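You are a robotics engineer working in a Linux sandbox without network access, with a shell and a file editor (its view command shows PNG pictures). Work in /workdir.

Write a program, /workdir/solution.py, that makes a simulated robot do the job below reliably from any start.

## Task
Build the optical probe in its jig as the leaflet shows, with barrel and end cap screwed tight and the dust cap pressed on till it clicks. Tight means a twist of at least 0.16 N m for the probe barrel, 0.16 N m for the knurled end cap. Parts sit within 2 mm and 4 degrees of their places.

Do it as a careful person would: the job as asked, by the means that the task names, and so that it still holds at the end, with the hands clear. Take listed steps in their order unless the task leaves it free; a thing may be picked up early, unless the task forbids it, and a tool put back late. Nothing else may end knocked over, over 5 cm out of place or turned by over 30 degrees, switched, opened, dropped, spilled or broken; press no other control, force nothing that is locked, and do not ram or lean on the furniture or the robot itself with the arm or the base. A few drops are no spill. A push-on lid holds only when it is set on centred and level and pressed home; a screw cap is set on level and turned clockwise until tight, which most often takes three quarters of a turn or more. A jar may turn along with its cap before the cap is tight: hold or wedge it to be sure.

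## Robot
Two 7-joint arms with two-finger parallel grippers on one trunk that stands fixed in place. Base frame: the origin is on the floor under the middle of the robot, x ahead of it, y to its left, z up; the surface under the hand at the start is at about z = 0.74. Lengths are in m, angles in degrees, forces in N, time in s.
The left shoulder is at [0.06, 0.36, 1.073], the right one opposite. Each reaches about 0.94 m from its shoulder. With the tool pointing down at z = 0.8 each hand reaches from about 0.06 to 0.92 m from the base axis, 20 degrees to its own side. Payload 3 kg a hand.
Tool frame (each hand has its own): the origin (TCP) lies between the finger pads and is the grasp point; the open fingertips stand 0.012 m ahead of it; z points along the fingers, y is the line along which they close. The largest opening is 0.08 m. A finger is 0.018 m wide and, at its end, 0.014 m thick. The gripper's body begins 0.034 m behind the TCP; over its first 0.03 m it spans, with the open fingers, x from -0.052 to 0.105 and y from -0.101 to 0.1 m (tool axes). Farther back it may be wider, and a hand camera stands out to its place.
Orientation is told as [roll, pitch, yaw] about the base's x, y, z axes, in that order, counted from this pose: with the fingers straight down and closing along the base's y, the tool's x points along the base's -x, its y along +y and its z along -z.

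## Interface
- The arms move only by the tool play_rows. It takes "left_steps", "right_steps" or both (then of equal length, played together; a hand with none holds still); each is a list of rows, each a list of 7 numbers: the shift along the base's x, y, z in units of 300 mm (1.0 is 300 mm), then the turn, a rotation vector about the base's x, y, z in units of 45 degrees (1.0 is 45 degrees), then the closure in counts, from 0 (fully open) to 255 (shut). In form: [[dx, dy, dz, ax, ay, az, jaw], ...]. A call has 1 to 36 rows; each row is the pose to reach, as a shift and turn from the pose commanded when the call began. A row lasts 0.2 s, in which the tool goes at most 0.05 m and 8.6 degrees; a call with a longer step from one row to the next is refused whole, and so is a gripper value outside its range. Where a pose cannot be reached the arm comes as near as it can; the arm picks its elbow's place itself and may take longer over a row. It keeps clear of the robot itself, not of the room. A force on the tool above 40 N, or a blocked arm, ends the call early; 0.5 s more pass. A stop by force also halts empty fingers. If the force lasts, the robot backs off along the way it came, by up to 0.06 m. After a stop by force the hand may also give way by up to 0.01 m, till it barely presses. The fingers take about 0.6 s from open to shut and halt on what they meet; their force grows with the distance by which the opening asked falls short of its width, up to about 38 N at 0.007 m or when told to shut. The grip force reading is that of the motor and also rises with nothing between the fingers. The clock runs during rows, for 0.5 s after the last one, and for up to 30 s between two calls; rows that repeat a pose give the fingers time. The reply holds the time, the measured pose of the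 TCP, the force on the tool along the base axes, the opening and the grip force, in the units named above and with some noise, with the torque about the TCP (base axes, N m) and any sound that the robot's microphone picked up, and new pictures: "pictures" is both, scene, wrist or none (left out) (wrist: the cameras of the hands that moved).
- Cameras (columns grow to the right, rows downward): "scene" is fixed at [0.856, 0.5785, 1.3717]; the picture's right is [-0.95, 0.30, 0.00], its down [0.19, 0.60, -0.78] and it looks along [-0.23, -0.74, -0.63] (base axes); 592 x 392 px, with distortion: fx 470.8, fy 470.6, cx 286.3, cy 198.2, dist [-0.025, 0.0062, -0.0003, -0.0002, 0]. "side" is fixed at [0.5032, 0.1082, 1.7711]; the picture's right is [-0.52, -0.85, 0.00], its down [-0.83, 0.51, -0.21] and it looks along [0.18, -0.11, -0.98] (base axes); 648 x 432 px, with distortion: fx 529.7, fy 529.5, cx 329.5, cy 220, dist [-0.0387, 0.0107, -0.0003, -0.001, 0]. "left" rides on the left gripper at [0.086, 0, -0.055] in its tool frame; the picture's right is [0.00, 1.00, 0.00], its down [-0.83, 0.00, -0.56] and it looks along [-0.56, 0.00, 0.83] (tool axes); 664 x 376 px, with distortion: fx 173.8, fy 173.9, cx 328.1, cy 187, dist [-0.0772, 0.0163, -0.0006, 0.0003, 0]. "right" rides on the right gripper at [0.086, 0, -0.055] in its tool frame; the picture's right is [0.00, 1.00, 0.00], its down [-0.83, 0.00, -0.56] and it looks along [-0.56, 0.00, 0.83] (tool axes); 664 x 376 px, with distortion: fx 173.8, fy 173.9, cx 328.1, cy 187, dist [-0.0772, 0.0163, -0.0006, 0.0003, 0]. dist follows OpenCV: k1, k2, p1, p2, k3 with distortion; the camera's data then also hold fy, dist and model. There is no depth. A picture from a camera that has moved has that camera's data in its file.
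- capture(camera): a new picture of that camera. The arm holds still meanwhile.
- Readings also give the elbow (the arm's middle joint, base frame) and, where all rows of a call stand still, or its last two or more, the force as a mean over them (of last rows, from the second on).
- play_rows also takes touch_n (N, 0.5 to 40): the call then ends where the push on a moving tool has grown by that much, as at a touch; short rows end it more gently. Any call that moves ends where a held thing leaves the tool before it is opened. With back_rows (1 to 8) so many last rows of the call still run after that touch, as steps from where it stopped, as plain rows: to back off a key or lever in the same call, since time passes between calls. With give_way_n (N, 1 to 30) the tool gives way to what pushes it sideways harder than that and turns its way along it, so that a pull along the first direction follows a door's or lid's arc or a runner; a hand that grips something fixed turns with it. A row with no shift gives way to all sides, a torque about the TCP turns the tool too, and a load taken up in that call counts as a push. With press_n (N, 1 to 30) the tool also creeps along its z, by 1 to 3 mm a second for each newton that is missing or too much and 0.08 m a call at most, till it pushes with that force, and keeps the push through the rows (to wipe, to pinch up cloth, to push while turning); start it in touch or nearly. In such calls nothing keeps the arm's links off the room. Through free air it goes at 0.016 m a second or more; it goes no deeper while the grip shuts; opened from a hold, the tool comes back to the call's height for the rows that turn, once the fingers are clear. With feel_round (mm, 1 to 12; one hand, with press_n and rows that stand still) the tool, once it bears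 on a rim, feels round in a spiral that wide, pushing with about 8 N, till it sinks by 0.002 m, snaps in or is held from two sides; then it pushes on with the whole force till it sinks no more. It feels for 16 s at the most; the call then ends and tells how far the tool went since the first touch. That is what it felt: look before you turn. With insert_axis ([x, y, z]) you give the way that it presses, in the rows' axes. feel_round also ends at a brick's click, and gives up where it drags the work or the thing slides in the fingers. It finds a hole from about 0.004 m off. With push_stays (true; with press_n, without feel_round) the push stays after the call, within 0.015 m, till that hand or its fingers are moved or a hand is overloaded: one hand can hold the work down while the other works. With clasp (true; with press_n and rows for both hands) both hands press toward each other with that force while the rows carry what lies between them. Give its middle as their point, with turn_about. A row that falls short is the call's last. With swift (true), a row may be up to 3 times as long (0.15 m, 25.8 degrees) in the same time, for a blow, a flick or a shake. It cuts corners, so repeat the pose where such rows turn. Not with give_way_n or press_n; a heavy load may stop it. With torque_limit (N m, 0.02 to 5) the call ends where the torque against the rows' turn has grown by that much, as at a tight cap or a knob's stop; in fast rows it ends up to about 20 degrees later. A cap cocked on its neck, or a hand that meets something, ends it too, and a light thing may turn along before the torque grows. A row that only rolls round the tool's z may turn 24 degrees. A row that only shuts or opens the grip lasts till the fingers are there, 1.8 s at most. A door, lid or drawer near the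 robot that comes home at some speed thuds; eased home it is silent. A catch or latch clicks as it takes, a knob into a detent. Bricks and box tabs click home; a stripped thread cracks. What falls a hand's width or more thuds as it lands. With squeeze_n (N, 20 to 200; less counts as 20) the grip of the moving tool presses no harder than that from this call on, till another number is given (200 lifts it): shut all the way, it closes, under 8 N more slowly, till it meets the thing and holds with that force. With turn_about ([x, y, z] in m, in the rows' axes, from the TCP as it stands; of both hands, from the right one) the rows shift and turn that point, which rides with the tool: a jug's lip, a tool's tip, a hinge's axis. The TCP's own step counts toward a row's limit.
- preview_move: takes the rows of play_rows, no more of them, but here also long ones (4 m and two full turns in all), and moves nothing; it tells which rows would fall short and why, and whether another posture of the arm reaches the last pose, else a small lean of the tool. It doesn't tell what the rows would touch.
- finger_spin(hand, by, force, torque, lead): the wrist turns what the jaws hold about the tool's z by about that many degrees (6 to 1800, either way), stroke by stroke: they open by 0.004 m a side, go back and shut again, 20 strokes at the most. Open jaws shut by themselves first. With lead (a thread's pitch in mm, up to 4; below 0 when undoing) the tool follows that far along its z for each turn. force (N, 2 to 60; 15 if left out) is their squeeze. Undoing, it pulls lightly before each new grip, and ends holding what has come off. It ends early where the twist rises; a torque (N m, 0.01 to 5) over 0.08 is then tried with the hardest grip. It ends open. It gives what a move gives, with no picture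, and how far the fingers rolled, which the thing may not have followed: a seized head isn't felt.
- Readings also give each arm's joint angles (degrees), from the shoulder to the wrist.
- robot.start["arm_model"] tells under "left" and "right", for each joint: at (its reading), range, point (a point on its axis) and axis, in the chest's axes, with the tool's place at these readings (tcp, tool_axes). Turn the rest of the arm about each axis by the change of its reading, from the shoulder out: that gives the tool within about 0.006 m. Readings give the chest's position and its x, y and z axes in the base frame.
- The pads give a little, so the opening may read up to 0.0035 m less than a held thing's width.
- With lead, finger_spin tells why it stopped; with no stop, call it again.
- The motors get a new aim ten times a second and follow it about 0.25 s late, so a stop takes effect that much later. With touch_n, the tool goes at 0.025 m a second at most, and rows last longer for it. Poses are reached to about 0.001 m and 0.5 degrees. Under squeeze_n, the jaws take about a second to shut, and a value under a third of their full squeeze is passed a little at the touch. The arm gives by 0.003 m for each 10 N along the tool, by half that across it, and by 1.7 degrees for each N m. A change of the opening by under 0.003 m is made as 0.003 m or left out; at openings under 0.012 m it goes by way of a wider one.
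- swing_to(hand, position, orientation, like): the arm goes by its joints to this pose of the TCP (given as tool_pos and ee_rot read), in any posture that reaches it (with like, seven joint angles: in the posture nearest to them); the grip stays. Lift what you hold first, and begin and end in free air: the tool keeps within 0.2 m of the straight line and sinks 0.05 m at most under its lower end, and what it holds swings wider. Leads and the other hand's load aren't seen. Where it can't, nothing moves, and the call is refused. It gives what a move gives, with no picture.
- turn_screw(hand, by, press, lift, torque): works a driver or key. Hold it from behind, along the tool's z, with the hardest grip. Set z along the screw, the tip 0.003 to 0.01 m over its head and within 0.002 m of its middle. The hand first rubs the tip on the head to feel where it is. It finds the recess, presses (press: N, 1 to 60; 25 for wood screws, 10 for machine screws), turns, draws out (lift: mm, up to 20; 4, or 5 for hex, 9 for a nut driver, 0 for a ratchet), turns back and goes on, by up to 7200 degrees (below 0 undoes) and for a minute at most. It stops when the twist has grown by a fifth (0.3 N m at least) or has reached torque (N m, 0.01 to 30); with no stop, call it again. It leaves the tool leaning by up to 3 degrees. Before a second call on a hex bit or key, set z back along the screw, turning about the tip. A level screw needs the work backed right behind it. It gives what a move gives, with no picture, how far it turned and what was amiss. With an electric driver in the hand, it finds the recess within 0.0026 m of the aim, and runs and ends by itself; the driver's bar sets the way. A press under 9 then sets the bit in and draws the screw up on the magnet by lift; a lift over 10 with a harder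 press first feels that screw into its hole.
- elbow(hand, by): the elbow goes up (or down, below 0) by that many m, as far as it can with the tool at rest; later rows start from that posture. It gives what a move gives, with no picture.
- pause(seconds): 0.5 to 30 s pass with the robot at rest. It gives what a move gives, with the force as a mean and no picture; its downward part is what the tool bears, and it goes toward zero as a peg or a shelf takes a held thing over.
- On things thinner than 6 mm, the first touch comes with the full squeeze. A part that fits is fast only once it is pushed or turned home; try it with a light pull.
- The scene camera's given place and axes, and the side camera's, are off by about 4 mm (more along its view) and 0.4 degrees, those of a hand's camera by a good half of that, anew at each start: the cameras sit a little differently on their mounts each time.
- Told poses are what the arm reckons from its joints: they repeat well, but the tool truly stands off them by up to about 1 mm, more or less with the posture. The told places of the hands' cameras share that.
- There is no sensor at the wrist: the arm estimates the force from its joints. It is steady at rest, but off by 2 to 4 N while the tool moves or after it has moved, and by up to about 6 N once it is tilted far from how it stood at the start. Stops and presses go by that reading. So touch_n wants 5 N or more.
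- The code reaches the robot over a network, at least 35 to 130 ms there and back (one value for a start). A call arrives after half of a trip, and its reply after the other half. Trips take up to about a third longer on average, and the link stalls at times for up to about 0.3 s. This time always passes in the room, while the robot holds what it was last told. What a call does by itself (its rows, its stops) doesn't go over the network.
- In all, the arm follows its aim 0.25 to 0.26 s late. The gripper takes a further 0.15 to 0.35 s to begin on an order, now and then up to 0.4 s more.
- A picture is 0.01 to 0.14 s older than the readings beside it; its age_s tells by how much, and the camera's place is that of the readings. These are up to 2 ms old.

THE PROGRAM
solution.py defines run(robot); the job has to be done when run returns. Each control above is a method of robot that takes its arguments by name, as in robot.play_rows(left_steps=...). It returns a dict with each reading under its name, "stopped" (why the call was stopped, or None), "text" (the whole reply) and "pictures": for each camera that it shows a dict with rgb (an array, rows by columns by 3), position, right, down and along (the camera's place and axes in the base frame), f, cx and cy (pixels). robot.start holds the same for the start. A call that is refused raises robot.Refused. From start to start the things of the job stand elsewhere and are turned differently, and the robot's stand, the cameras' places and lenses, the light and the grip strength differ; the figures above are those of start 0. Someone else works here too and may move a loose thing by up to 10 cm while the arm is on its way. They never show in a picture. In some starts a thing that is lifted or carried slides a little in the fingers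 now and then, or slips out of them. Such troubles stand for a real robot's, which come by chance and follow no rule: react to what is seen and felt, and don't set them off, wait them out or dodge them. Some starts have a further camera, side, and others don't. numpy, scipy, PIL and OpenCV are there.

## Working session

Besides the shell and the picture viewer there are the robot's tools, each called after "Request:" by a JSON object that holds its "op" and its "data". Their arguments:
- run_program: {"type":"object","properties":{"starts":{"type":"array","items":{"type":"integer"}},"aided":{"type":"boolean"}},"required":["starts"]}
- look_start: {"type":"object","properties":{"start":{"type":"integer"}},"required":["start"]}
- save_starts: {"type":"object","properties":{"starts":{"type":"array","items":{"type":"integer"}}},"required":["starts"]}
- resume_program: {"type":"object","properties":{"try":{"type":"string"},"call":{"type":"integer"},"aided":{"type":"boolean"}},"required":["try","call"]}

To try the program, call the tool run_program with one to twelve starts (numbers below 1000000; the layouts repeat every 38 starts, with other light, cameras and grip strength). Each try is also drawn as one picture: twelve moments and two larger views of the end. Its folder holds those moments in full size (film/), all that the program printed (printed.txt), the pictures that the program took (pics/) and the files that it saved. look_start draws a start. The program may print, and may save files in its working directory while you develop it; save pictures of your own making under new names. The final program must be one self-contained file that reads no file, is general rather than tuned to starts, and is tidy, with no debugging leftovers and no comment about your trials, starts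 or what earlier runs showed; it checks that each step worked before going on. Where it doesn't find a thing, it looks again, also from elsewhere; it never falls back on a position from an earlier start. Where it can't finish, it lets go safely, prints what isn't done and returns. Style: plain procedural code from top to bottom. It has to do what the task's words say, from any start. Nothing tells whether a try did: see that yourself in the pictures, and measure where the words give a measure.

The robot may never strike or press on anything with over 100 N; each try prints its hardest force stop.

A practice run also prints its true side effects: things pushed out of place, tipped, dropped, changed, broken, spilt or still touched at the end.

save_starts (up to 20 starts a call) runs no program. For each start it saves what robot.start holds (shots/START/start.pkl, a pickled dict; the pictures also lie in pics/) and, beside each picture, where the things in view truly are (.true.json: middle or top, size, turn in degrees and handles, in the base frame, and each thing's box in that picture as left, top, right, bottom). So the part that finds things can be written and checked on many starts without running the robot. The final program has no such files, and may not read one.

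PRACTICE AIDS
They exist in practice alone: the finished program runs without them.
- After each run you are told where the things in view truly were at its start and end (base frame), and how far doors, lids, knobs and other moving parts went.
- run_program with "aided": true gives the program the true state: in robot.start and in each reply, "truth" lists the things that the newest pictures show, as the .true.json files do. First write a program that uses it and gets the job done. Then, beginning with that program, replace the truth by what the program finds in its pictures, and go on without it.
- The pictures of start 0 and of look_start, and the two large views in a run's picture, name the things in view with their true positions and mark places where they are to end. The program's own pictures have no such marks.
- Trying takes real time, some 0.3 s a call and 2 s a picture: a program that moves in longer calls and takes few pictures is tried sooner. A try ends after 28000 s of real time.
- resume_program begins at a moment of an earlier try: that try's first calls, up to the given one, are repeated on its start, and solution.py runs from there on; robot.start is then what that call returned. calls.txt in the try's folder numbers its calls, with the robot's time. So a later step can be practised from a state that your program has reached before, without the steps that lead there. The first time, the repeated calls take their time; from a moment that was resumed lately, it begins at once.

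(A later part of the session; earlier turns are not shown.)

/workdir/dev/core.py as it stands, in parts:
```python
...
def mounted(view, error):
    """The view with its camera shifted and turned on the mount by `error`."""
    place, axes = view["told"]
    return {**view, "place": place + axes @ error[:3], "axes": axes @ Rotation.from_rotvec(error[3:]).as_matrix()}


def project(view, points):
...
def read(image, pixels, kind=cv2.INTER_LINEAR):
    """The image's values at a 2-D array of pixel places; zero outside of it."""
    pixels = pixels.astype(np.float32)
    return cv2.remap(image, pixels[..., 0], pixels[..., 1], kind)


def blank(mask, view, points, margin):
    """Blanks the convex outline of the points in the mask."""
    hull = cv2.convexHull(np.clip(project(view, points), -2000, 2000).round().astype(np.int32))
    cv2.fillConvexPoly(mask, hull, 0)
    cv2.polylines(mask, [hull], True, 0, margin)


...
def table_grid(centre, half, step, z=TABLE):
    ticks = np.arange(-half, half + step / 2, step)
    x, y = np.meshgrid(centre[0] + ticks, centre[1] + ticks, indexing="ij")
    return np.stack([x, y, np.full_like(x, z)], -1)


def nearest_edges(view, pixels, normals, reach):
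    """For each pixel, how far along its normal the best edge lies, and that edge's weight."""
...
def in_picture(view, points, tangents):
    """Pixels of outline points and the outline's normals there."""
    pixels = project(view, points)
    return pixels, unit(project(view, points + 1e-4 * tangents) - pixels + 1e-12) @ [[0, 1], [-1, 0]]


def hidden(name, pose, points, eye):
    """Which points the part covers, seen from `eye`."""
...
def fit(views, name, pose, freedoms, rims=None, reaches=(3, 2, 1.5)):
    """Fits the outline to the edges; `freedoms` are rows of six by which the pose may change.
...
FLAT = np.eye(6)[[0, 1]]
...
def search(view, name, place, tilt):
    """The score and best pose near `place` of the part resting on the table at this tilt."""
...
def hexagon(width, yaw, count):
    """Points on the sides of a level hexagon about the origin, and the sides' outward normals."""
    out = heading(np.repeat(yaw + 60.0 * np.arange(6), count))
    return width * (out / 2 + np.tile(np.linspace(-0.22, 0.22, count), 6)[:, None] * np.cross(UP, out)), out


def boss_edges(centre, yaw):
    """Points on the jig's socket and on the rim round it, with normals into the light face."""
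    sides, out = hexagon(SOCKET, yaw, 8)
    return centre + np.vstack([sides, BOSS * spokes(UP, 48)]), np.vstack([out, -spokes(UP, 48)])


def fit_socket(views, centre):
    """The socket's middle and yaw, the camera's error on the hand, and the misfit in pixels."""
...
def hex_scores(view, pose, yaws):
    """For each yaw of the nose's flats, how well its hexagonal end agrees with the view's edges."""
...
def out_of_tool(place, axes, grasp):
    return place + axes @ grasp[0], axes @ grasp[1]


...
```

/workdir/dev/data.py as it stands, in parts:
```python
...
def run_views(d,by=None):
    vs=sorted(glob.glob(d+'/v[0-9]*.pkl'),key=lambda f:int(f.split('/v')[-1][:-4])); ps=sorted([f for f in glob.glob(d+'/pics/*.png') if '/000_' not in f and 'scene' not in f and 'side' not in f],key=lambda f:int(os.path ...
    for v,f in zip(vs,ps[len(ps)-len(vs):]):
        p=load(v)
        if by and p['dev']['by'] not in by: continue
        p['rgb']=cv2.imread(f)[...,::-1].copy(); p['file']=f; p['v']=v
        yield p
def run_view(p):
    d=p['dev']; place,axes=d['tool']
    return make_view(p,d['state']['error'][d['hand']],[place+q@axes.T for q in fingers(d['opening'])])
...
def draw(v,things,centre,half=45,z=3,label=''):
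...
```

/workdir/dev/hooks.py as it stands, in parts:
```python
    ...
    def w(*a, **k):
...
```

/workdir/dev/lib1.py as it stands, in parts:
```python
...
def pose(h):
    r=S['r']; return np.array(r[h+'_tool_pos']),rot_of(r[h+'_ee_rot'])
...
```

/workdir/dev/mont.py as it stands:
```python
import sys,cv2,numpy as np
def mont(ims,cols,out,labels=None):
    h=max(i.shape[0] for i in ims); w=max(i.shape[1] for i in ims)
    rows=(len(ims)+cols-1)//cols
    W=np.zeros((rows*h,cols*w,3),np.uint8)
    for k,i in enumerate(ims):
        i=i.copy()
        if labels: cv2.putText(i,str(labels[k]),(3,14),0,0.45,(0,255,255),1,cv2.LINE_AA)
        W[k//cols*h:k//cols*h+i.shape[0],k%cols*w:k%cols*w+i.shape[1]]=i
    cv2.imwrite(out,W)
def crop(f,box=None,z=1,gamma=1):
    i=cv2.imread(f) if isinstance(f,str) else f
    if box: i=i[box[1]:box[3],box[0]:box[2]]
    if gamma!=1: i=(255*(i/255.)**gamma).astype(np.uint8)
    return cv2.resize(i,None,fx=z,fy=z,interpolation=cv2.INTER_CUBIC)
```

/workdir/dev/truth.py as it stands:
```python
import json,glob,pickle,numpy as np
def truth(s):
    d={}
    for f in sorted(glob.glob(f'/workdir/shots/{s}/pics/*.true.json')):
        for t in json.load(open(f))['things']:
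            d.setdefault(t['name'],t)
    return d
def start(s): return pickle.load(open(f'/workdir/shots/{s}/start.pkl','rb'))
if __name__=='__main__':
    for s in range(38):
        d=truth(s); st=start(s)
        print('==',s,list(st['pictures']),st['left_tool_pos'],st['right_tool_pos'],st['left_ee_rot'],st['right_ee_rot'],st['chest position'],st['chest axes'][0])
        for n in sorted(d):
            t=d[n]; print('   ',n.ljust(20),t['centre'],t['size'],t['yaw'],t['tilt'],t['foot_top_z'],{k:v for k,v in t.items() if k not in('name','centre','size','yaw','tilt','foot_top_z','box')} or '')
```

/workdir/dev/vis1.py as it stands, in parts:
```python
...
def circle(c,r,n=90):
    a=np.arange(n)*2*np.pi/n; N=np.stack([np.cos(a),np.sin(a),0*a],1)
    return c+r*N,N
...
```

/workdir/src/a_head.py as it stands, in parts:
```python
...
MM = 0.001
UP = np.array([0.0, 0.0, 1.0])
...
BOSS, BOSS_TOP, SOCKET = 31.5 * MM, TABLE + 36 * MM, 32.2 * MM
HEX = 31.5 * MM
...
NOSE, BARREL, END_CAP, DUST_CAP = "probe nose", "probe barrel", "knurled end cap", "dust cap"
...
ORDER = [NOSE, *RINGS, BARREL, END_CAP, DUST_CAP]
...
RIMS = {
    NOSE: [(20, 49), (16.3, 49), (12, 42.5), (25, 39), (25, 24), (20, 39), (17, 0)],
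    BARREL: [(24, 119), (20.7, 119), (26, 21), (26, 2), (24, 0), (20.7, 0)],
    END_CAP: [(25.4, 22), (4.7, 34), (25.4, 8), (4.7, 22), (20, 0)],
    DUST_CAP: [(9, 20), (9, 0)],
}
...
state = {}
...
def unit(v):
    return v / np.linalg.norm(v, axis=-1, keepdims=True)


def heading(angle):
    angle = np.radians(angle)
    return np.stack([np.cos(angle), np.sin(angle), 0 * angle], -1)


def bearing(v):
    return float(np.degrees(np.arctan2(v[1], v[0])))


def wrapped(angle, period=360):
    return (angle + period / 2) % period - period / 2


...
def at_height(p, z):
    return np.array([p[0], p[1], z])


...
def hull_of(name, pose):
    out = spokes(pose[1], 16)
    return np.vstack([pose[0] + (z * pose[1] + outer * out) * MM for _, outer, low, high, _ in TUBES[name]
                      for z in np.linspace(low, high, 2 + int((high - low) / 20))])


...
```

Request:
{"op": "run_program", "data": {"starts": [54,0,1], "aided": true}}

```text
start 54: the program ran to its end; ended at 809 s after 350 calls; force stops 0; side effects: none; picture: runs/018_start54/film.png
truly, at the start (base frame, m): probe nose middle [0.498, 0.112, 0.764], turned 93.0 degrees; blue lens cell middle [0.688, 0.104, 0.751], turned 5.0 degrees; spacer tube middle [0.747, 0.001, 0.753], turned 103.0 degrees; red aperture stop middle [0.724, -0.196, 0.749], turned 80.0 degrees; green lens cell middle [0.62, -0.214, 0.75], turned -11.0 degrees; black baffle ring middle [0.647, -0.362, 0.749], turned 9.0 degrees; purple filter cell middle [0.58, 0.031, 0.749], turned 13.0 degrees; pressure ring middle [0.482, -0.466, 0.749], turned 71.0 degrees; probe barrel middle [0.477, 0.214, 0.765], turned -11.0 degrees; knurled end cap middle [0.721, -0.305, 0.757], turned -13.0 degrees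; dust cap middle [0.747, -0.106, 0.75], turned 16.0 degrees; probe leaflet middle [0.901, -0.158, 0.873], turned -88.0 degrees
truly, at the end (base frame, m): probe nose middle [0.61, -0.1, 0.776], turned 90.0 degrees; blue lens cell middle [0.611, -0.1, 0.806], turned 58.0 degrees; spacer tube middle [0.61, -0.101, 0.824], turned 91.0 degrees; red aperture stop middle [0.61, -0.1, 0.84], turned 65.0 degrees; green lens cell middle [0.61, -0.1, 0.853], turned -55.0 degrees; black baffle ring middle [0.609, -0.1, 0.867], turned 9.0 degrees; purple filter cell middle [0.609, -0.1, 0.879], turned 39.0 degrees; pressure ring middle [0.609, -0.1, 0.892], turned 72.0 degrees; probe barrel middle [0.61, -0.1, 0.85], turned 165.0 degrees; knurled end cap middle [0.61, -0.1, 0.919], turned -2.0 degrees; dust cap middle [0.611, -0.1, 0.935], turned 40.0 degrees

start 0: the program ran to its end; ended at 577 s after 289 calls; force stops 0; side effects: none; picture: runs/018_start0/film.png
truly, at the start (base frame, m): probe nose middle [0.626, 0.003, 0.764], turned 94.0 degrees; blue lens cell middle [0.827, -0.381, 0.751], turned 55.0 degrees; spacer tube middle [0.816, -0.105, 0.753], turned -174.0 degrees; red aperture stop middle [0.713, -0.354, 0.749], turned -59.0 degrees; green lens cell middle [0.509, -0.051, 0.75], turned 134.0 degrees; black baffle ring middle [0.767, -0.229, 0.749], turned -65.0 degrees; purple filter cell middle [0.74, 0.138, 0.749], turned -39.0 degrees; pressure ring middle [0.533, -0.205, 0.749], turned 61.0 degrees; probe barrel middle [0.755, -0.005, 0.765], turned -48.0 degrees; knurled end cap middle [0.698, -0.495, 0.757], turned 1.0 degrees; dust cap middle [0.575, -0.272, 0.75], turned 178.0 degrees
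truly, at the end (base frame, m): probe nose middle [0.71, -0.1, 0.776], turned 90.0 degrees; blue lens cell middle [0.711, -0.099, 0.806], turned 118.0 degrees; spacer tube middle [0.711, -0.099, 0.824], turned -148.0 degrees; red aperture stop middle [0.712, -0.099, 0.84], turned -13.0 degrees; green lens cell middle [0.712, -0.099, 0.853], turned 175.0 degrees; black baffle ring middle [0.712, -0.099, 0.867], turned -15.0 degrees; purple filter cell middle [0.74, 0.138, 0.749], turned -39.0 degrees; pressure ring middle [0.533, -0.205, 0.749], turned 61.0 degrees; probe barrel middle [0.755, -0.005, 0.765], turned -48.0 degrees; knurled end cap middle [0.698, -0.495, 0.757], turned 1.0 degrees; dust cap middle [0.575, -0.272, 0.75], turned 178.0 degrees; probe leaflet middle [0.995, 0.006, 0.873], turned -94.0 degrees
there is no way to take the probe barrel
the probe nose did not go in
there is no way to take the probe barrel
there is no way to take the probe barrel
there is no way to take the probe barrel
there is no way to take the probe barrel
there is no way to take the probe barrel
there is no way to take the probe barrel
there is no free way for the right hand
there is no free way for the right hand
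there is no free way for the right hand
there is no free way for the right hand

start 1: the program ran to its end; ended at 461 s after 262 calls; force stops 0; side effects: none; picture: runs/018_start1/film.png
truly, at the start (base frame, m): probe nose middle [0.559, 0.138, 0.764], turned -132.0 degrees; blue lens cell middle [0.504, -0.147, 0.751], turned -53.0 degrees; spacer tube middle [0.649, 0.04, 0.753], turned 88.0 degrees; red aperture stop middle [0.699, -0.189, 0.749], turned -96.0 degrees; green lens cell middle [0.713, -0.006, 0.75], turned -7.0 degrees; black baffle ring middle [0.487, -0.388, 0.749], turned 68.0 degrees; purple filter cell middle [0.413, -0.135, 0.749], turned 162.0 degrees; pressure ring middle [0.694, -0.317, 0.749], turned 83.0 degrees; probe barrel middle [0.812, 0.173, 0.765], turned 149.0 degrees; knurled end cap middle [0.532, -0.312, 0.757], turned 85.0 degrees; dust cap middle [0.706, -0.124, 0.75], turned -132.0 degrees
truly, at the end (base frame, m): probe nose middle [0.61, -0.1, 0.776], turned -149.0 degrees; blue lens cell middle [0.61, -0.1, 0.806], turned -34.0 degrees; spacer tube middle [0.611, -0.101, 0.824], turned 99.0 degrees; red aperture stop middle [0.611, -0.101, 0.84], turned -96.0 degrees; green lens cell middle [0.611, -0.101, 0.853], turned -19.0 degrees; black baffle ring middle [0.612, -0.101, 0.867], turned 73.0 degrees; purple filter cell middle [0.612, -0.102, 0.879], turned 160.0 degrees; pressure ring middle [0.612, -0.102, 0.892], turned 79.0 degrees; probe barrel middle [0.812, 0.173, 0.765], turned 149.0 degrees; knurled end cap middle [0.532, -0.312, 0.757], turned 85.0 degrees; dust cap middle [0.722, -0.26, 0.75], turned -128.0 degrees
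the pressure ring does not show in its seat
there is no free way for the right hand
there is no free way for the right hand
there is no free way for the right hand
```

```bash
cd /workdir; cat > dev/brief.sh <<'E'
#!/bin/bash
# brief view of logs of the given run prefix
for d in /workdir/runs/$1*; do echo "== $d"; grep -E "TROUBLE|NO ROUTE|SOUND|!|spin|move_aside|hunt|feel_round|MISSING|truth -?[0-9]" $d/log.txt | sed -E 's/ +/ /g' | cut -c1-${2:-170}; done
E
chmod +x dev/brief.sh; dev/brief.sh 018
```

```text
== /workdir/runs/018_start0
 83.1 31 move_aside spacer tube ([0.8168 -0.1036 0.74] [0 0 1]) stand=False
 110.3 47 move_aside probe barrel ([0.7166 0.0399 0.7664] [0.6674 -0.7445 -0.0175]) stand=False
 110.3 47 TROUBLE there is no way to take the probe barrel
 149.7 74 -> 4.055 truth -1.0
 164.7 81 press 12 3 feel_round=3
 169.4 82 ! play_rows stopped in row 3 (right hand): it sank and bears again, or is held from two sides; the commanded pose is now the measured one 
 173.4 83 press 12 3 feel_round=3
 181.5 84 ! play_rows stopped in row 3 (right hand): it sank and bears again, or is held from two sides; the commanded pose is now the measured one 
 185.3 85 press 12 3 feel_round=3
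 194.2 86 ! play_rows stopped in row 3 (right hand): it sank and bears again, or is held from two sides; the commanded pose is now the measured one 
 197.7 87 press 12 3 feel_round=3
 206.9 88 ! play_rows stopped in row 3 (right hand): it sank and bears again, or is held from two sides; the commanded pose is now the measured one 
 210.2 89 press 12 3 feel_round=3
 215.0 90 ! play_rows stopped in row 3 (right hand): it sank and bears again, or is held from two sides; the commanded pose is now the measured one 
 218.3 91 press 12 3 feel_round=3
 224.5 92 ! play_rows stopped in row 3 (right hand): it sank and bears again, or is held from two sides; the commanded pose is now the measured one 
 224.5 92 TROUBLE the probe nose did not go in
 256.8 114 -> 10.05 truth 5.0
 269.6 119 press 12 3 feel_round=3
 282.6 120 ! play_rows stopped in row 3 (right hand): it sank and bears again, or is held from two sides; the commanded pose is now the measured one 
 285.5 121 press 12 3 feel_round=3
 293.8 122 ! play_rows stopped in row 3 (right hand): it sank and bears again, or is held from two sides; the commanded pose is now the measured one 
 312.5 133 move_aside probe barrel ([0.7166 0.0398 0.7664] [0.671 -0.7412 -0.0175]) stand=False
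 312.5 133 TROUBLE there is no way to take the probe barrel
 352.9 156 move_aside probe barrel ([0.7167 0.0398 0.7664] [0.6712 -0.7411 -0.0175]) stand=False
 352.9 156 TROUBLE there is no way to take the probe barrel
 397.5 184 move_aside probe barrel ([0.7167 0.0396 0.7664] [0.6712 -0.741 -0.0175]) stand=False
 397.5 184 TROUBLE there is no way to take the probe barrel
 441.9 211 move_aside probe barrel ([0.7166 0.0397 0.7664] [0.6713 -0.741 -0.0175]) stand=False
 441.9 211 TROUBLE there is no way to take the probe barrel
 484.8 238 move_aside probe barrel ([0.7164 0.0398 0.7664] [0.671 -0.7412 -0.0175]) stand=False
 484.8 238 TROUBLE there is no way to take the probe barrel
 530.4 267 move_aside probe barrel ([0.7166 0.0398 0.7664] [0.6698 -0.7423 -0.0175]) stand=False
 530.4 267 TROUBLE there is no way to take the probe barrel
 539.2 271 move_aside purple filter cell ([0.7413 0.1389 0.74] [0 0 1])
 541.8 272 NO ROUTE right [0.6644 0.15 0.8149 171.5 0.1] [0.42 -0.55 1 0 0] [-1. 0.216 0.202 0.192 0.187 0.182 0.169 0.16 0.159 0.164 0.174 0.189 0.21 0.235 0.258 0.262 0
 541.8 272 TROUBLE there is no free way for the right hand
 549.5 276 move_aside purple filter cell ([0.7412 0.1387 0.74] [0 0 1])
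 551.8 277 NO ROUTE right [0.6679 0.1512 0.8138 170.9 -0.1] [0.42 -0.55 1 0 0] [-1. 0.213 0.199 0.19 0.186 0.182 0.168 0.158 0.156 0.16 0.17 0.185 0.206 0.232 0.258 0.262
 551.8 277 TROUBLE there is no free way for the right hand
 559.3 281 move_aside purple filter cell ([0.7414 0.1388 0.74] [0 0 1])
 562.0 282 NO ROUTE right [0.6676 0.1501 0.8148 171.4 -0.1] [0.42 -0.55 1 0 0] [-1. 0.21 0.197 0.189 0.186 0.182 0.168 0.157 0.154 0.159 0.168 0.183 0.205 0.231 0.258 0.2
 562.0 282 TROUBLE there is no free way for the right hand
 569.5 286 move_aside purple filter cell ([0.7413 0.1389 0.74] [0 0 1])
 572.0 287 NO ROUTE right [0.668 0.1507 0.815 171.4 -0.1] [0.42 -0.55 1 0 0] [-1. 0.211 0.197 0.189 0.186 0.182 0.168 0.157 0.154 0.159 0.168 0.183 0.204 0.231 0.258 0.26
 572.0 287 TROUBLE there is no free way for the right hand
== /workdir/runs/018_start1
 84.1 31 move_aside dust cap ([0.7042 -0.1253 0.74] [0 0 1]) stand=False
 138.7 65 -> -15.96 truth -17.9
 418.8 246 TROUBLE the pressure ring does not show in its seat
 421.6 248 hunt pressure ring
 460.8 262 NO ROUTE right [0.4196 -0.5503 0.9999 -0.2003 0.2] [0.7388 0.0619 0.8748 195.5 0] [ 0.31 0.296 0.283 0.272 0.263 0.256 0.251 0.247 0.244 0.244 0.233 0.21 0.187
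 460.8 262 TROUBLE there is no free way for the right hand
 460.8 262 NO ROUTE right [0.4196 -0.5503 0.9999 -0.2003 0.2] [0.7388 0.0619 0.8748 195.5 0] [ 0.31 0.296 0.283 0.272 0.263 0.256 0.251 0.247 0.244 0.244 0.233 0.21 0.187
 460.8 262 TROUBLE there is no free way for the right hand
 460.8 262 NO ROUTE right [0.4196 -0.5503 0.9999 -0.2003 0.2] [0.7388 0.0619 0.8748 195.5 0] [ 0.31 0.296 0.283 0.272 0.263 0.256 0.251 0.247 0.244 0.244 0.233 0.21 0.187
 460.8 262 TROUBLE there is no free way for the right hand
== /workdir/runs/018_start54
 86.2 31 move_aside dust cap ([0.748 -0.1055 0.74] [0 0 1]) stand=False
 143.8 66 -> 1.202 truth -1.1
 452.5 251 move_aside probe barrel ([0.4193 0.2248 0.7664] [0.9831 -0.1823 -0.0175])
 588.4 287 spin 1010.0 7 [0.6092 -0.1006 0.899 248.9 -0.3] F[1.1, -0.7, -0.5] o=0.0713
 613.7 288 ! finger_spin the twist at the wrist rose to the torque asked for 
 613.7 288 spin 64.0 3 [0.6096 -0.1001 0.8991 -12.5 0.6] F[-0.6, -0.5, -0.2] o=0.0716
 726.3 316 spin 1010.0 7 [0.61 -0.0991 0.9242 249.8 0] F[0.2, -0.4, -0.7] o=0.0749
 751.9 317 ! finger_spin the twist at the wrist rose to the torque asked for 
 751.9 317 spin 64.0 3 [0.6095 -0.0995 0.9242 -12.7 0.1] F[0.2, -0.5, -0.1] o=0.0756
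 790.9 342 ! play_rows {'heard': 'snap'}
```

View /workdir/runs/018_start54/film.png

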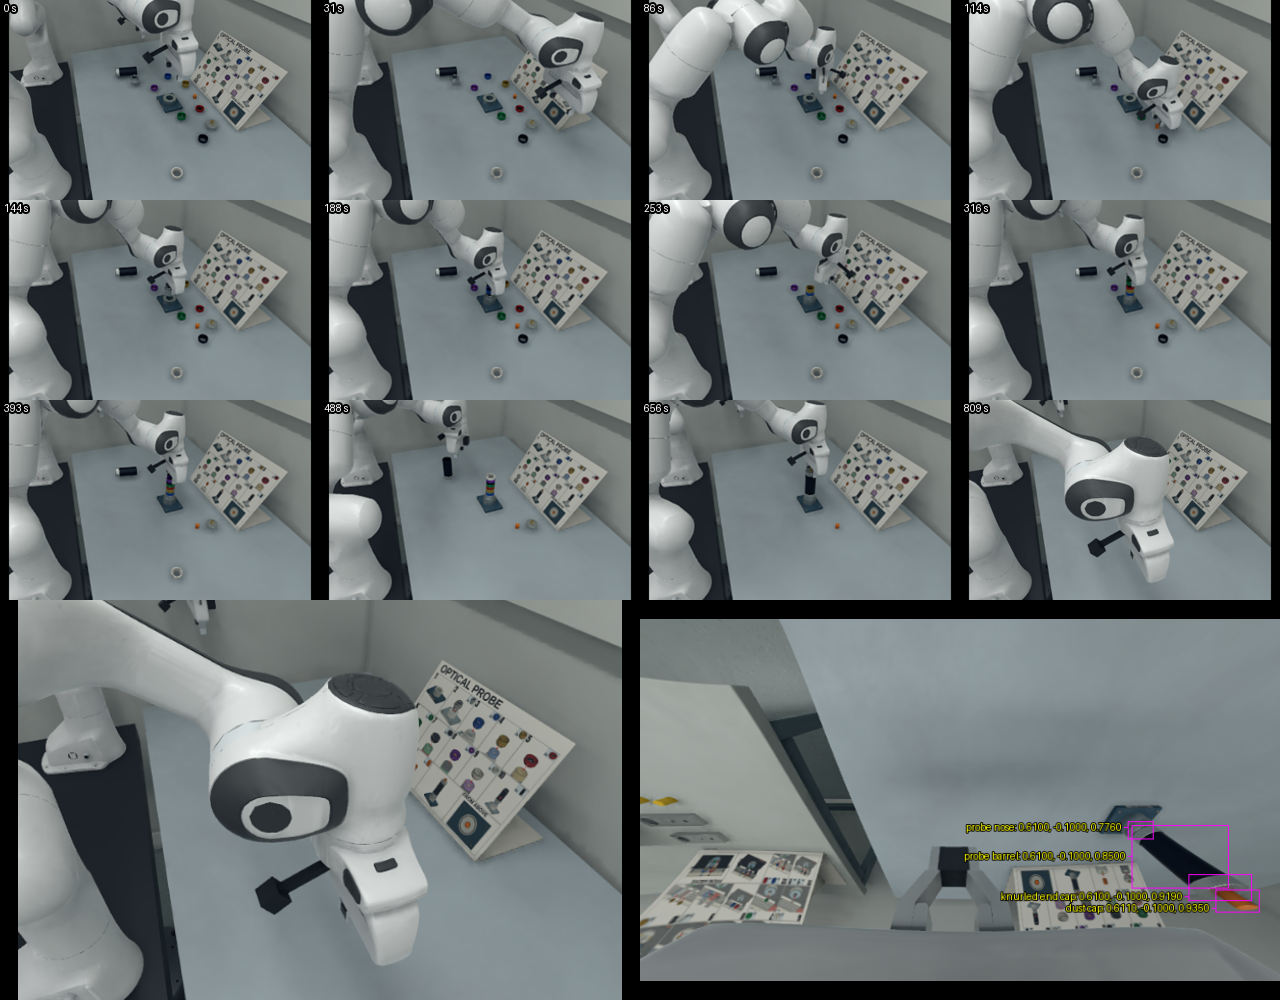

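```bash
cd /workdir && cat > dev/rings.py <<'E'
import sys,re,glob
for d in sorted(glob.glob('/workdir/runs/'+sys.argv[1]+'*')):
    print(d); L=open(d+'/log.txt').read().split('\n'); out=''
    for i,l in enumerate(L):
        l2=re.sub(r' +',' ',l)
        if 'measure_jig' in l: print(re.sub(r' +',' ',L[i+1]))
        if ' mount ' in l: print(out); out=l.split('mount ')[1][:8].ljust(9)
        if ' locate ' in L[i-1] and 'truth err' in l: out+=' loc'+re.search(r'truth err (\[.*?\])',l2).group(1)
        if ' slide ' in L[i-1]: out+=' slide'+re.search(r'(\(\[.*)',l2).group(1).replace('truth err','')
        if ' feel_top ' in l:
            k=[x for x in L[i:i+6] if re.search(r'-> -?[0-9]',x)]
            if k: out+=' top %.1f'%(1000*float(k[0].split('->')[1]))
        if 'None off' in l: out+=' off'+l2.split('off')[1].split('tilt')[0].replace('truth err','')
    print(out)
E
python3 dev/rings.py 018 | cut -c1-220
```

```text
/workdir/runs/018_start0
 78.8 29 -> None [ 0.7112 -0.0989 0.776 ] 30.1 [ 1.5 1.8 2.9 3.5 -0.2 -1.9]
 loc[0.8 1.4 0. ] loc[1.3 0.6 0.3]
probe no  loc[1.1 1.2 0.5] slide([0.0007 -0.0001 0.0003] 1.705 0.4436 0.4919)  [ 1.2 -0.1 0.5] tilt 0/0
probe no  loc[0.8 1.2 0.5] slide([0.0001 -0.0002 -0.0002] 1.288 0.4145 0.4771)  [ 1.5 0. -0.7] tilt 0/0 top 0.2 off [0.08 0.02]  [1.3 1.1 0.5]  loc[1.5 0.7 0.3]
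blue len  loc[1.8 1.6 0. ] slide([-0.0006 -0.0007 -0.0004] 0.5473 0.5872 0.565)  [-0. 0.2 0.6] tilt 0/0 top 0.4 off [0.63 0.7 ]  [0.9 0.8 0. ]  loc[1.6 0.7 0.3]
spacer t  loc[0.9 1.1 0. ] slide([-0.0002 -0.0001 -0.0001] 0.1667 0.5866 0.5395)  [ 0.1 -0.2 0.3] tilt 0/0 top 0.3 off [1.27 1.29]  [1.5 1.4 0. ]  loc[1.6 0.5 0.3]
red aper  loc[1.9 0.9 0. ] slide([-0.0016 -0.0006 -0.0002] 0.5427 0.6115 0.591)  [-0.4 0. -0.4] tilt 0/0 top 0.1 off [1.67 1.59]  [0.9 1.7 0. ]  loc[1.6 0.6 0.3]
green le  loc[1. 1.3 0.5] slide([0.0002 -0.0007 -0.0008] 0.576 0.5177 0.5203)  [0.2 0.2 0.5] tilt 1/1 top -0.2 off [ 1.47 -0.13]  [1.7 1. 0.5]  loc[1.3 0.7 0.3]
black ba  loc[0.6 1. 0. ] slide([-0.0007 -0.0009 -0.0004] 0.3473 0.4501 0.4702)  [-0.3 -0.2 -0.4] tilt 0/0 top -0.0 off [2.53 0.91]  [1.8 1. 0. ]  loc[1.5 0.7 0.3]
purple f  loc[1.3 0.9 0.5]
purple f  loc[1.2 0.7 0.5]
purple f  loc[1.4 0.8 0.5]
purple f  loc[1.3 0.9 0.5]
/workdir/runs/018_start1
 79.2 29 -> None [ 0.6084 -0.1012 0.776 ] 30.0 [-0.2 2.6 -1.4 5.4 1.3 0.3]
 loc[-1.8 -1.3 0. ]
probe no  loc[-2.1 -0.7 0.5] slide([-0.0006 0.0001 -0.0004] 0.3389 0.4761 0.4416)  [-1.7 0.9 -0.4] tilt 0/0 top 0.6 off [-0.13 -0.02]  [-1.7 -1.3 0.5] 
blue len  loc[-1.9 -1.1 0. ] slide([0.0008 0.0002 -0.0003] 0.0387 0.5091 0.532)  [-1.5 0.6 0. ] tilt 0/0 top 0.5 off [ 0.49 -0.21]  [-2.1 -1.5 0. ] 
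spacer t  loc[-1.5 -0.7 0. ] slide([0.0003 0.0003 0.0001] 0.3541 0.6717 0.5917)  [-1.8 0.6 -0.3] tilt 0/0 top 0.5 off [ 0.11 -1.11]  [-1.5 -1.4 0. ] 
red aper  loc[-1.3 -1.2 0. ] slide([0.0002 -0.0001 -0.0001] 0.116 0.6345 0.6514)  [-1.6 -0.2 -0.5] tilt 0/0 top 0.5 off [ 0.8 -0.76]  [-1.8 -1. 0. ] 
green le  loc[-1.3 -1.5 0.5] slide([0.0005 -0.0006 -0.0004] 0.08803 0.5321 0.5311)  [-2.5 0.3 -0.2] tilt 0/0 top 0.5 off [ 0.7 -0.97]  [-1.9 -1.2 0.5] 
black ba  loc[-1.7 -1.8 0. ] slide([-0.0004 0.0002 0.0003] 0.4895 0.4491 0.4702)  [-2.2 0.4 0.5] tilt 0/0 top -0.1 off [ 1.61 -1.4 ]  [-2. -1.6 0. ] 
purple f  loc[-1.9 -1.4 0.5] slide([0.0005 -0.0001 -0.0001] 0.2044 0.6611 0.6197)  [-2.5 0.1 0.3] tilt 0/0 top 0.3 off [ 2.28 -1.49]  [-1.3 -0.7 0.5] 
pressure  loc[-1.9 -0.8 0. ] slide([0.0007 -0.0004 -0] 0.04995 0.5641 0.537)  [-1.4 -0.1 -0.3] tilt 0/0 top 0.3
pressure 
pressure 
pressure 
/workdir/runs/018_start54
 81.2 29 -> None [ 0.6107 -0.0998 0.776 ] 30.2 [ 1.2 -0.2 -1.7 0.2 0.3 -7.2]
 loc[1. 0.5 0. ]
probe no  loc[0.3 0.2 0.5] slide([0.0016 -0 -0.001] 1.317 0.4533 0.4155)  [ 0. -0.1 0.1] tilt 0/0 top -0.2 off [-0.07 -0.3 ]  [ 0.6 -0.1 0.5] 
blue len  loc[0.9 0.8 0. ] slide([0 -0.0011 -0.0003] 0.02416 0.5257 0.5519)  [-0.2 0.3 0.3] tilt 0/0 top -0.1 off [0.66 0.7 ]  [ 0.4 -0.1 0. ] 
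spacer t  loc[ 1.3 -0.3 0. ] slide([0.0002 -0.0002 0.0004] 0.4046 0.6014 0.5785)  [ 0.8 -0.3 0. ] tilt 0/0 top -0.1 off [0.43 0.89]  [0.1 0.1 0. ] 
red aper  loc[ 0.6 -0. 0. ] slide([0.0003 0.0004 -0.0004] 0.1406 0.6772 0.6484)  [ 1. -0.4 -0.5] tilt 1/0 top -0.1 off [0.11 0.44]  [0.8 0.6 0. ] 
green le  loc[ 0.9 -0.2 0.5] slide([0.0012 0.0008 -0.0006] 0.627 0.5464 0.5578)  [0.7 0. 0.1] tilt 0/0 top 0.1 off [0.85 0.79]  [ 0.6 -0. 0.5] 
black ba  loc[0.4 0.7 0. ] slide([0.0007 0.0001 0.0003] 0.1773 0.4613 0.4906)  [ 0.7 0.1 -0. ] tilt 0/0 top 0.1 off [0. 0.49]  [0.7 0.7 0. ] 
purple f  loc[ 0.4 -0.2 0.5] slide([0.0003 -0.0004 -0.0003] 0.1659 0.618 0.5508)  [ 0.8 0.1 -0.3] tilt 0/0 top -0.5 off [1.57 0.33]  [0.3 0.5 0.5] 
pressure  loc[0.9 0.2 0. ] slide([-0.0003 0.0002 0.0001] 0.248 0.5598 0.5531)  [ 0.6 -0.7 -0.1] tilt 1/0 top -0.3 off [0.58 0.98]  [0.3 0.2 0. ] 
probe ba  loc[ 0.8 -0. 0.3] loc[ 0.7 -0.1 0.5] slide([0.0001 -0.0004 0.0002] 0.07161 0.5588 0.5442)  [ 1.5 -0.3 0.6] tilt 0/0 top -0.5 off [0.11 0.33]  [0.8 0.5 0.5] 
knurled   loc[ 0.9 -0. 0. ] slide([-0.0004 -0.0002 0.0001] 0.4306 0.6587 0.6275)  [ 1.3 -0.5 0.1] tilt 1/0 top -0.0 off [ 0.8 -0.01]  [1.5 0.2 0. ] 
dust cap  loc[0.4 0.2 0. ] slide([0.0004 0.0002 0.0003] 0.3577 0.9305 0.8395)  [ 0.7 -0. -0.3] tilt 0/0 top 1.4 off [ 0.79 -0.06]  [ 0.5 0.1 -1. ] 
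```

```bash
cd /workdir && cat > dev/t15.py <<'E'
from data import *
import sys
for d in sys.argv[1:]:
  print(d)
  for p in run_views(d,['mount']):
    v=run_view(p); st=p['dev']['state']; state.update(st); name=st['held']['right']
    T={t['name']:t for t in p['dev']['truth']}
    place,axes=p['dev']['tool']; held=out_of_tool(place,axes,st['grasp'])
    h,sh=fit([v],name,held,FLAT,reaches=(4,3,2,1.5))
    k=ORDER.index(name)
    s='%-8s held %s %.2f'%(name[:8],((h[0]-held[0])[:2]*1000).round(1),sh)
    if k:
        b=ORDER[k-1]; m=v['open'].copy(); blank(m,v,hull_of(name,h),3)
        t,sh=fit([{**v,'open':m}],b,st['built'][b],FLAT,reaches=(4,3,2,1.5))
        s+='  target %s %.2f  rel %s planned %s'%(((t[0]-st['built'][b][0])[:2]*1000).round(1),sh,((h[0]-t[0])[:2]*1000).round(1),((held[0]-st['built'][b][0])[:2]*1000).round(1))
        if b in T and name in T: s+=' true %s'%((np.array(T[name]['centre'])-T[b]['centre'])[:2]*1000).round(0)
    print(s)
E
python3 dev/t15.py runs/018_start{0,1,54}
```

```text
runs/018_start0
probe no held [1.1 1. ] 0.45
probe no held [2.2 1.2] 0.45
blue len held [1.4 1.3] 0.44  target [ 1.4 -0.1] 0.47  rel [-0.2  1.6] planned [-0.3  0.2] true [1. 1.]
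spacer t held [0.7 1.6] 0.50  target [0.5 0. ] 0.50  rel [-0.5  0.6] planned [-0.7 -1. ] true [0. 0.]
red aper held [1.8 1.3] 0.51  target [ 0.3 -0. ] 0.62  rel [0.6 0.9] planned [-0.9 -0.4] true [1. 1.]
green le held [1.5 1.1] 0.37  target [ 0.5 -0.1] 0.48  rel [0.2 0.8] planned [-0.8 -0.4] true [0. 1.]
black ba held [2.1 0.9] 0.32  target [ 0.7 -0.2] 0.50  rel [0.3 1. ] planned [-1.  -0.1] true [1. 1.]
runs/018_start1
probe no held [ 2.1 -1.8] 0.47
blue len held [ 0.  -1.5] 0.38  target [ 1.4 -0. ] 0.46  rel [-1.2 -1.6] planned [ 0.2 -0.1] true [ 0. -2.]
spacer t held [-0.1 -1.6] 0.57  target [ 0.7 -0.1] 0.58  rel [-1.5 -1.5] planned [-0.7  0.1] true [-1. -2.]
red aper held [ 0.2 -1.4] 0.58  target [-0.3 -0.3] 0.60  rel [ 0.3 -0. ] planned [-0.2  1.1] true [0. 0.]
green le held [ 0.7 -1.4] 0.50  target [ 0.5 -0.1] 0.54  rel [-0.5 -1. ] planned [-0.6  0.3] true [ 0. -1.]
black ba held [ 0.3 -1.6] 0.32  target [1.2 0.1] 0.62  rel [-1.2 -1.1] planned [-0.3  0.6] true [ 0. -1.]
purple f held [ 0.2 -1.3] 0.53  target [0.3 0.2] 0.56  rel [-0.8 -0.7] planned [-0.6  0.8] true [ 0. -1.]
pressure held [-0.7 -1.3] 0.41  target [-0.1 -0. ] 0.49  rel [-1.7 -0.7] planned [-1.1  0.6] true [-1.  0.]
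runs/018_start54
probe no held [1.7 0.3] 0.45
blue len held [ 0.6 -0.2] 0.39  target [1.5 0.1] 0.48  rel [-0.7  0.1] planned [0.1 0.4] true [1. 0.]
spacer t held [-0.7  0.2] 0.47  target [ 0.5 -0.2] 0.50  rel [-1.7  0.3] planned [-0.6 -0.1] true [-1.  0.]
red aper held [-0.   0.3] 0.57  target [ 0.1 -0.2] 0.63  rel [-1.3 -0.9] planned [-1.1 -1.4] true [-2. -1.]
green le held [-0.1  0.7] 0.45  target [0.9 0.2] 0.68  rel [-1.2 -0. ] planned [-0.2 -0.5] true [0. 0.]
black ba held [-0.1  0.9] 0.21  target [0.7 0.1] 0.61  rel [-1.6 -0.1] planned [-0.8 -0.9] true [-1. -1.]
purple f held [0.6 0.5] 0.49  target [0.6 0.1] 0.59  rel [ 0.1 -0.2] planned [ 0.1 -0.6] true [0. 0.]
pressure held [0.2 0.7] 0.47  target [0.7 0.2] 0.55  rel [-1.2  0.3] planned [-0.6 -0.2] true [-1.  1.]
probe ba held [-1.   0.2] 0.46  target [0. 0.] 0.00  rel [-1.8 -1.4] planned [-0.8 -1.6] true [-2. -1.]
knurled  held [0.4 0.3] 0.46  target [-0.2 -0.1] 0.45  rel [0.3 0.2] planned [-0.4 -0.1] true [-1.  1.]
dust cap held [0.1 1.1] 0.37  target [0.1 0.6] 0.64  rel [-0.9  0.3] planned [-0.8 -0.2] true [0. 0.]
```

```bash
cd /workdir && cat > dev/t16.py <<'E'
from data import *
import sys
ims=[]
for d in sys.argv[1:]:
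  for p in run_views(d,['hex_yaw']):
    v=run_view(p); st=p['dev']['state']; state.update(st); name=NOSE
    T={t['name']:t for t in p['dev']['truth']}
    place,axes=p['dev']['tool']; held=out_of_tool(place,axes,st['grasp'])
    h,sh=fit([v],name,held,FLAT,rims=RIMS[NOSE][:2]+RIMS[NOSE][3:5],reaches=(4,3,2,1.5))
    ys=np.arange(0,60,.5); a=hex_scores(v,held,ys); b=hex_scores(v,h,ys); ty=T[NOSE]['yaw']
    print(d[-9:],((h[0]-held[0])[:2]*1000).round(1),ty%60,wrapped(ys[a.argmax()]-ty,60),wrapped(ys[b.argmax()]-ty,60),b.max().round(2))
    z=5;half=32
    im=draw(v,[],h[0]+0.012*UP+0.012*axes[:,0],half=half,z=z,label=d[-9:]); u=project(v,(h[0]+0.012*UP+0.012*axes[:,0])[None])[0]; x0,y0=int(u[0])-half,int(u[1])-half
    cs=h[0]+HEX/np.sqrt(3)*heading(ty+30+60.*np.arange(6))
    for c in cs:
        if (c-h[0])@axes[:,0]>0:
          for dz in (0,4,8,12):
            q=project(v,(c+dz*MM*UP)[None])[0]; cv2.circle(im,(int(round((q[0]-x0)*z+(z-1)/2)),int(round((q[1]-y0)*z+(z-1)/2))),1,(0,0,255),-1)
    ims.append(im)
mont(ims[:12],4,'view/a.png')
E
python3 dev/t16.py runs/018_start{0,1,54} runs/015_start54 runs/016_start54
```

```text
18_start0 [1.6 1.1] 31.0 -7.0 -1.0 0.42
18_start0 [0.2 1. ] 31.0 -5.0 -2.0 0.56
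18_start0 [2.  1.1] 25.0 -3.5 0.0 0.45
18_start0 [1.5 0.8] 25.0 -5.0 -1.5 0.62
18_start1 [ 1.6 -1. ] 48.0 4.5 1.0 0.35
18_start1 [ 1.5 -1. ] 48.0 -2.0 3.0 0.49
8_start54 [1.9 0.3] 31.0 0.0 -0.5 0.44
8_start54 [0.3 0.4] 31.0 -2.5 -1.5 0.53
5_start54 [1.4 0.8] 31.0 -3.0 0.5 0.44
5_start54 [-0.3  0.7] 31.0 -2.0 0.5 0.47
6_start54 [2.1 0.2] 27.0 -2.0 -0.5 0.51
6_start54 [-0.1  0.4] 27.0 -1.5 -1.5 0.5
```

View /workdir/view/a.png

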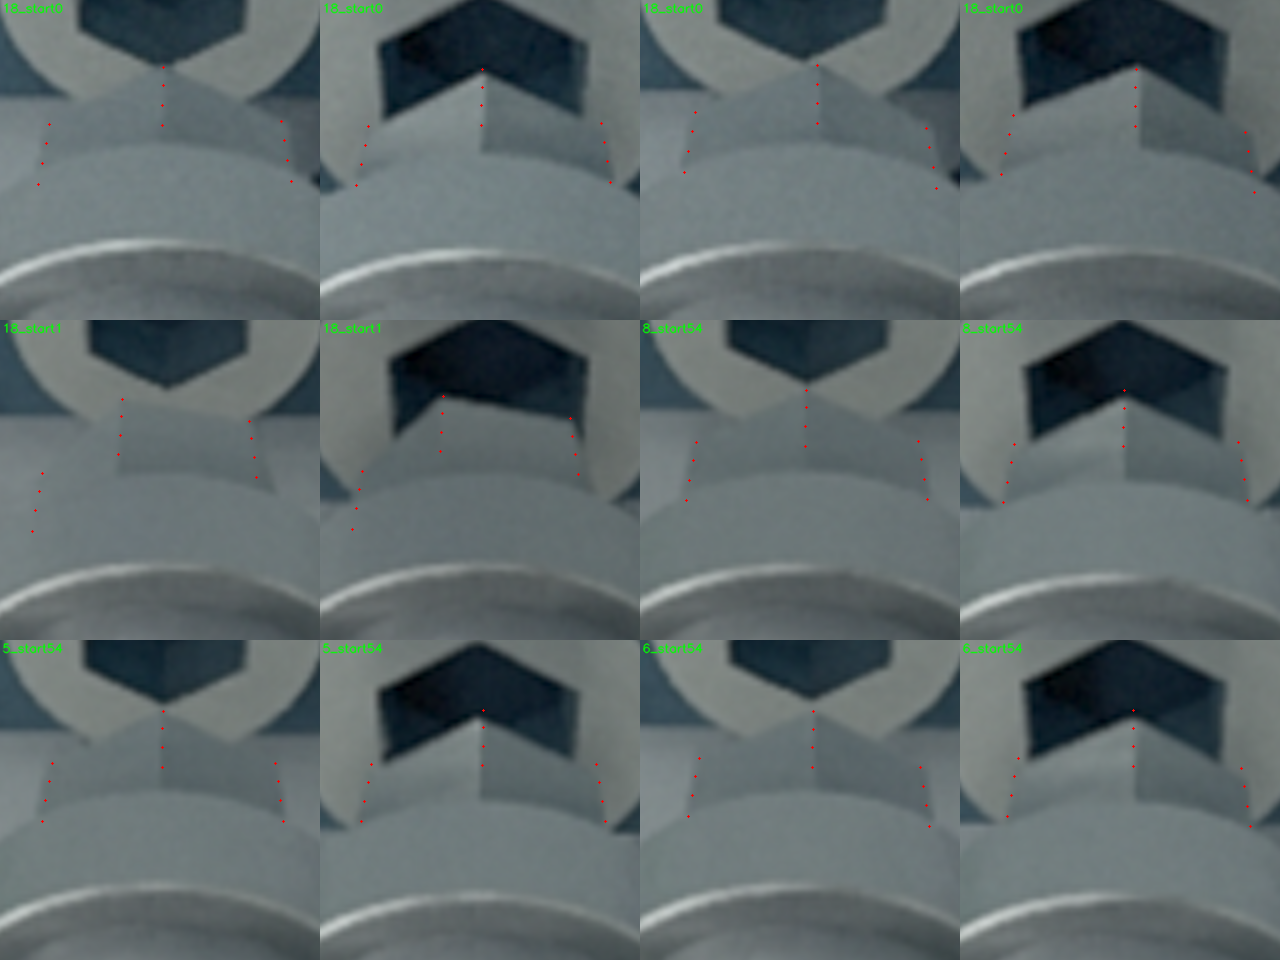

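```bash
cd /workdir && cat > dev/t16.py <<'E'
from data import *
import sys
def hs(view,pose,yaws,mode):
    shifts=table_grid((0,0),0.0018,0.0003,0).reshape(-1,3)
    toward=unit(at_height(view["place"]-pose[0],0)); sc=[]
    for yaw in yaws:
        sides,out=hexagon(HEX,yaw,12)
        keep=(out@toward>0.3)&~hidden(NOSE,pose,pose[0]+sides+1.5*MM*out,view['place'])
        sides,out=sides[keep],out[keep]
        a,b=(read(view['light'],project(view,pose[0]+sides+d*out+shifts[:,None])) for d in (-0.8*MM,0.8*MM))
        c=np.abs(a-b)
        if mode==1: c=np.sqrt(c)
        if mode==2: c=np.minimum(c,0.15)
        sc.append(c.mean(1).max())
    return np.array(sc)
for d in sys.argv[1:]:
  acc=0
  for i,p in enumerate(run_views(d,['hex_yaw'])):
    v=run_view(p); st=p['dev']['state']; state.update(st); name=NOSE
    T={t['name']:t for t in p['dev']['truth']}
    place,axes=p['dev']['tool']; held=out_of_tool(place,axes,st['grasp'])
    h,sh=fit([v],name,held,FLAT,rims=RIMS[NOSE][:2]+RIMS[NOSE][3:5],reaches=(4,3,2,1.5))
    ys=np.arange(0,60,.5); ty=T[NOSE]['yaw']
    r=np.array([hex_scores(v,h,ys)]+[hs(v,h,ys,m) for m in range(3)])
    acc=r+acc*(i%2)
    print(d[-9:],ty%60,wrapped(ys[r.argmax(1)]-ty,60),wrapped(ys[acc.argmax(1)]-ty,60) if i%2 else '')
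E
python3 dev/t16.py runs/018_start{0,1,54} runs/015_start54 runs/016_start54
```

```text
18_start0 31.0 [ -1.  -13.5 -14.   -6. ] 
18_start0 31.0 [-2.   1.5  1.5  1. ] [-2.   1.5  0.  -3.5]
18_start0 25.0 [ 0.  -6.5 -3.  -0.5] 
18_start0 25.0 [-1.5  1.   1.5  9. ] [-1.5 -1.5 -0.5  0. ]
18_start1 48.0 [  1.  -28.5 -16.  -22.5] 
18_start1 48.0 [  3.  -1.  -4. -23.] [  1.5  -4.   -4.  -23. ]
8_start54 31.0 [-0.5  6.  -2.   1. ] 
8_start54 31.0 [-1.5 -0.5 -0.5 -1. ] [-0.5 -0.5 -1.5 -1. ]
5_start54 31.0 [ 0.5  5.5 -9.5 -0.5] 
5_start54 31.0 [0.5 0.  1.  0. ] [ 0.5  1.5  1.  -0.5]
6_start54 27.0 [ -0.5 -16.  -16.  -16. ] 
6_start54 27.0 [-1.5  0.   0.   3.5] [-1.5  0.   0.   2. ]
```

```bash
cd /workdir && cat > dev/t17.py <<'E'
from data import *
import sys
for d in sys.argv[1:]:
  ps=list(run_views(d,['measure_jig'])); vs=[run_view(p) for p in ps]; state.update(ps[0]['dev']['state'])
  true=np.array([round(state['jig'][0]*20+0.3)/20+0.01 if 0 else (0.71 if state['jig'][0]>0.66 else 0.61),-0.1,BOSS_TOP])
  c,yaw,err,mis=fit_socket(vs,state['jig']); print(d,(c-true)*1000,err*1000,mis)
  for p,v in zip(ps,vs):
    o=[]
    for e in (np.zeros(6),err):
      vv=mounted(v,e); x=c.copy()
      for reach in (5,3,2,1.5):
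        pts,out=boss_edges(x,yaw); px,n=in_picture(vv,pts,np.cross(UP,out)); s,w=nearest_edges(vv,px,n,reach)
        J=np.stack([((project(vv,pts+1e-5*m)-px)*n).sum(1)/1e-5 for m in np.eye(3)[:2]]+[np.ones(len(s))],1)
        st=np.linalg.lstsq(J*w[:,None],s*w,rcond=None)[0]; x[:2]+=st[:2]
      o.append(((x-true)[:2]*1000).round(1))
    pl,ax=p['dev']['tool']; print('  yaw %4.0f'%wrapped(bearing(ax[:,1])-90),pl,*o)
E
python3 dev/t17.py runs/018_start{0,1,54}
```

```text
runs/018_start0 [1.225 1.123 0.   ] [ 1.474  1.774  2.907  3.54  -0.234 -1.864] 0.29054014551513613
  yaw   -0 [ 0.781 -0.1    0.821] [-1.6 -0.2] [1.2 1.2]
  yaw    0 [ 0.707 -0.101  0.821] [-0.  -0.4] [1.5 1.1]
  yaw   75 [ 0.727 -0.028  0.821] [ 1.9 -1.9] [1.3 1.1]
  yaw  150 [ 0.643 -0.062  0.821] [4.3 0.9] [1.2 1.1]
  yaw  150 [ 0.708 -0.101  0.822] [3.2 1.7] [1.  1.2]
runs/018_start1 [-1.572 -1.244  0.   ] [-0.167  2.609 -1.373  5.381  1.304  0.303] 0.3576649926500173
  yaw    0 [ 0.681 -0.099  0.822] [-2.7 -1.1] [-1.7 -1.3]
  yaw   -0 [ 0.608 -0.099  0.821] [-3.8 -1.2] [-1.4 -1.2]
  yaw   75 [ 0.628 -0.027  0.821] [-1.8 -2.1] [-1.5 -1.1]
  yaw  150 [ 0.544 -0.062  0.82 ] [-0.6 -1.9] [-1.5 -1.4]
  yaw  150 [ 0.607 -0.1    0.822] [-0.1 -2.2] [-2. -1.]
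runs/018_start54 [0.711 0.176 0.   ] [ 1.22  -0.249 -1.653  0.186  0.286 -7.175] 0.2915005180477183
  yaw    0 [ 0.685 -0.097  0.821] [ 1.8 -0.7] [0.7 0.1]
  yaw   -0 [ 0.61  -0.097  0.821] [ 1.2 -1.1] [0.9 0.2]
  yaw   75 [ 0.629 -0.026  0.821] [1.8 1.1] [0.6 0.2]
  yaw  150 [ 0.546 -0.06   0.821] [0.3 1.5] [0.8 0.1]
  yaw  150 [ 0.611 -0.098  0.821] [0.9 1.7] [0.5 0.4]
```

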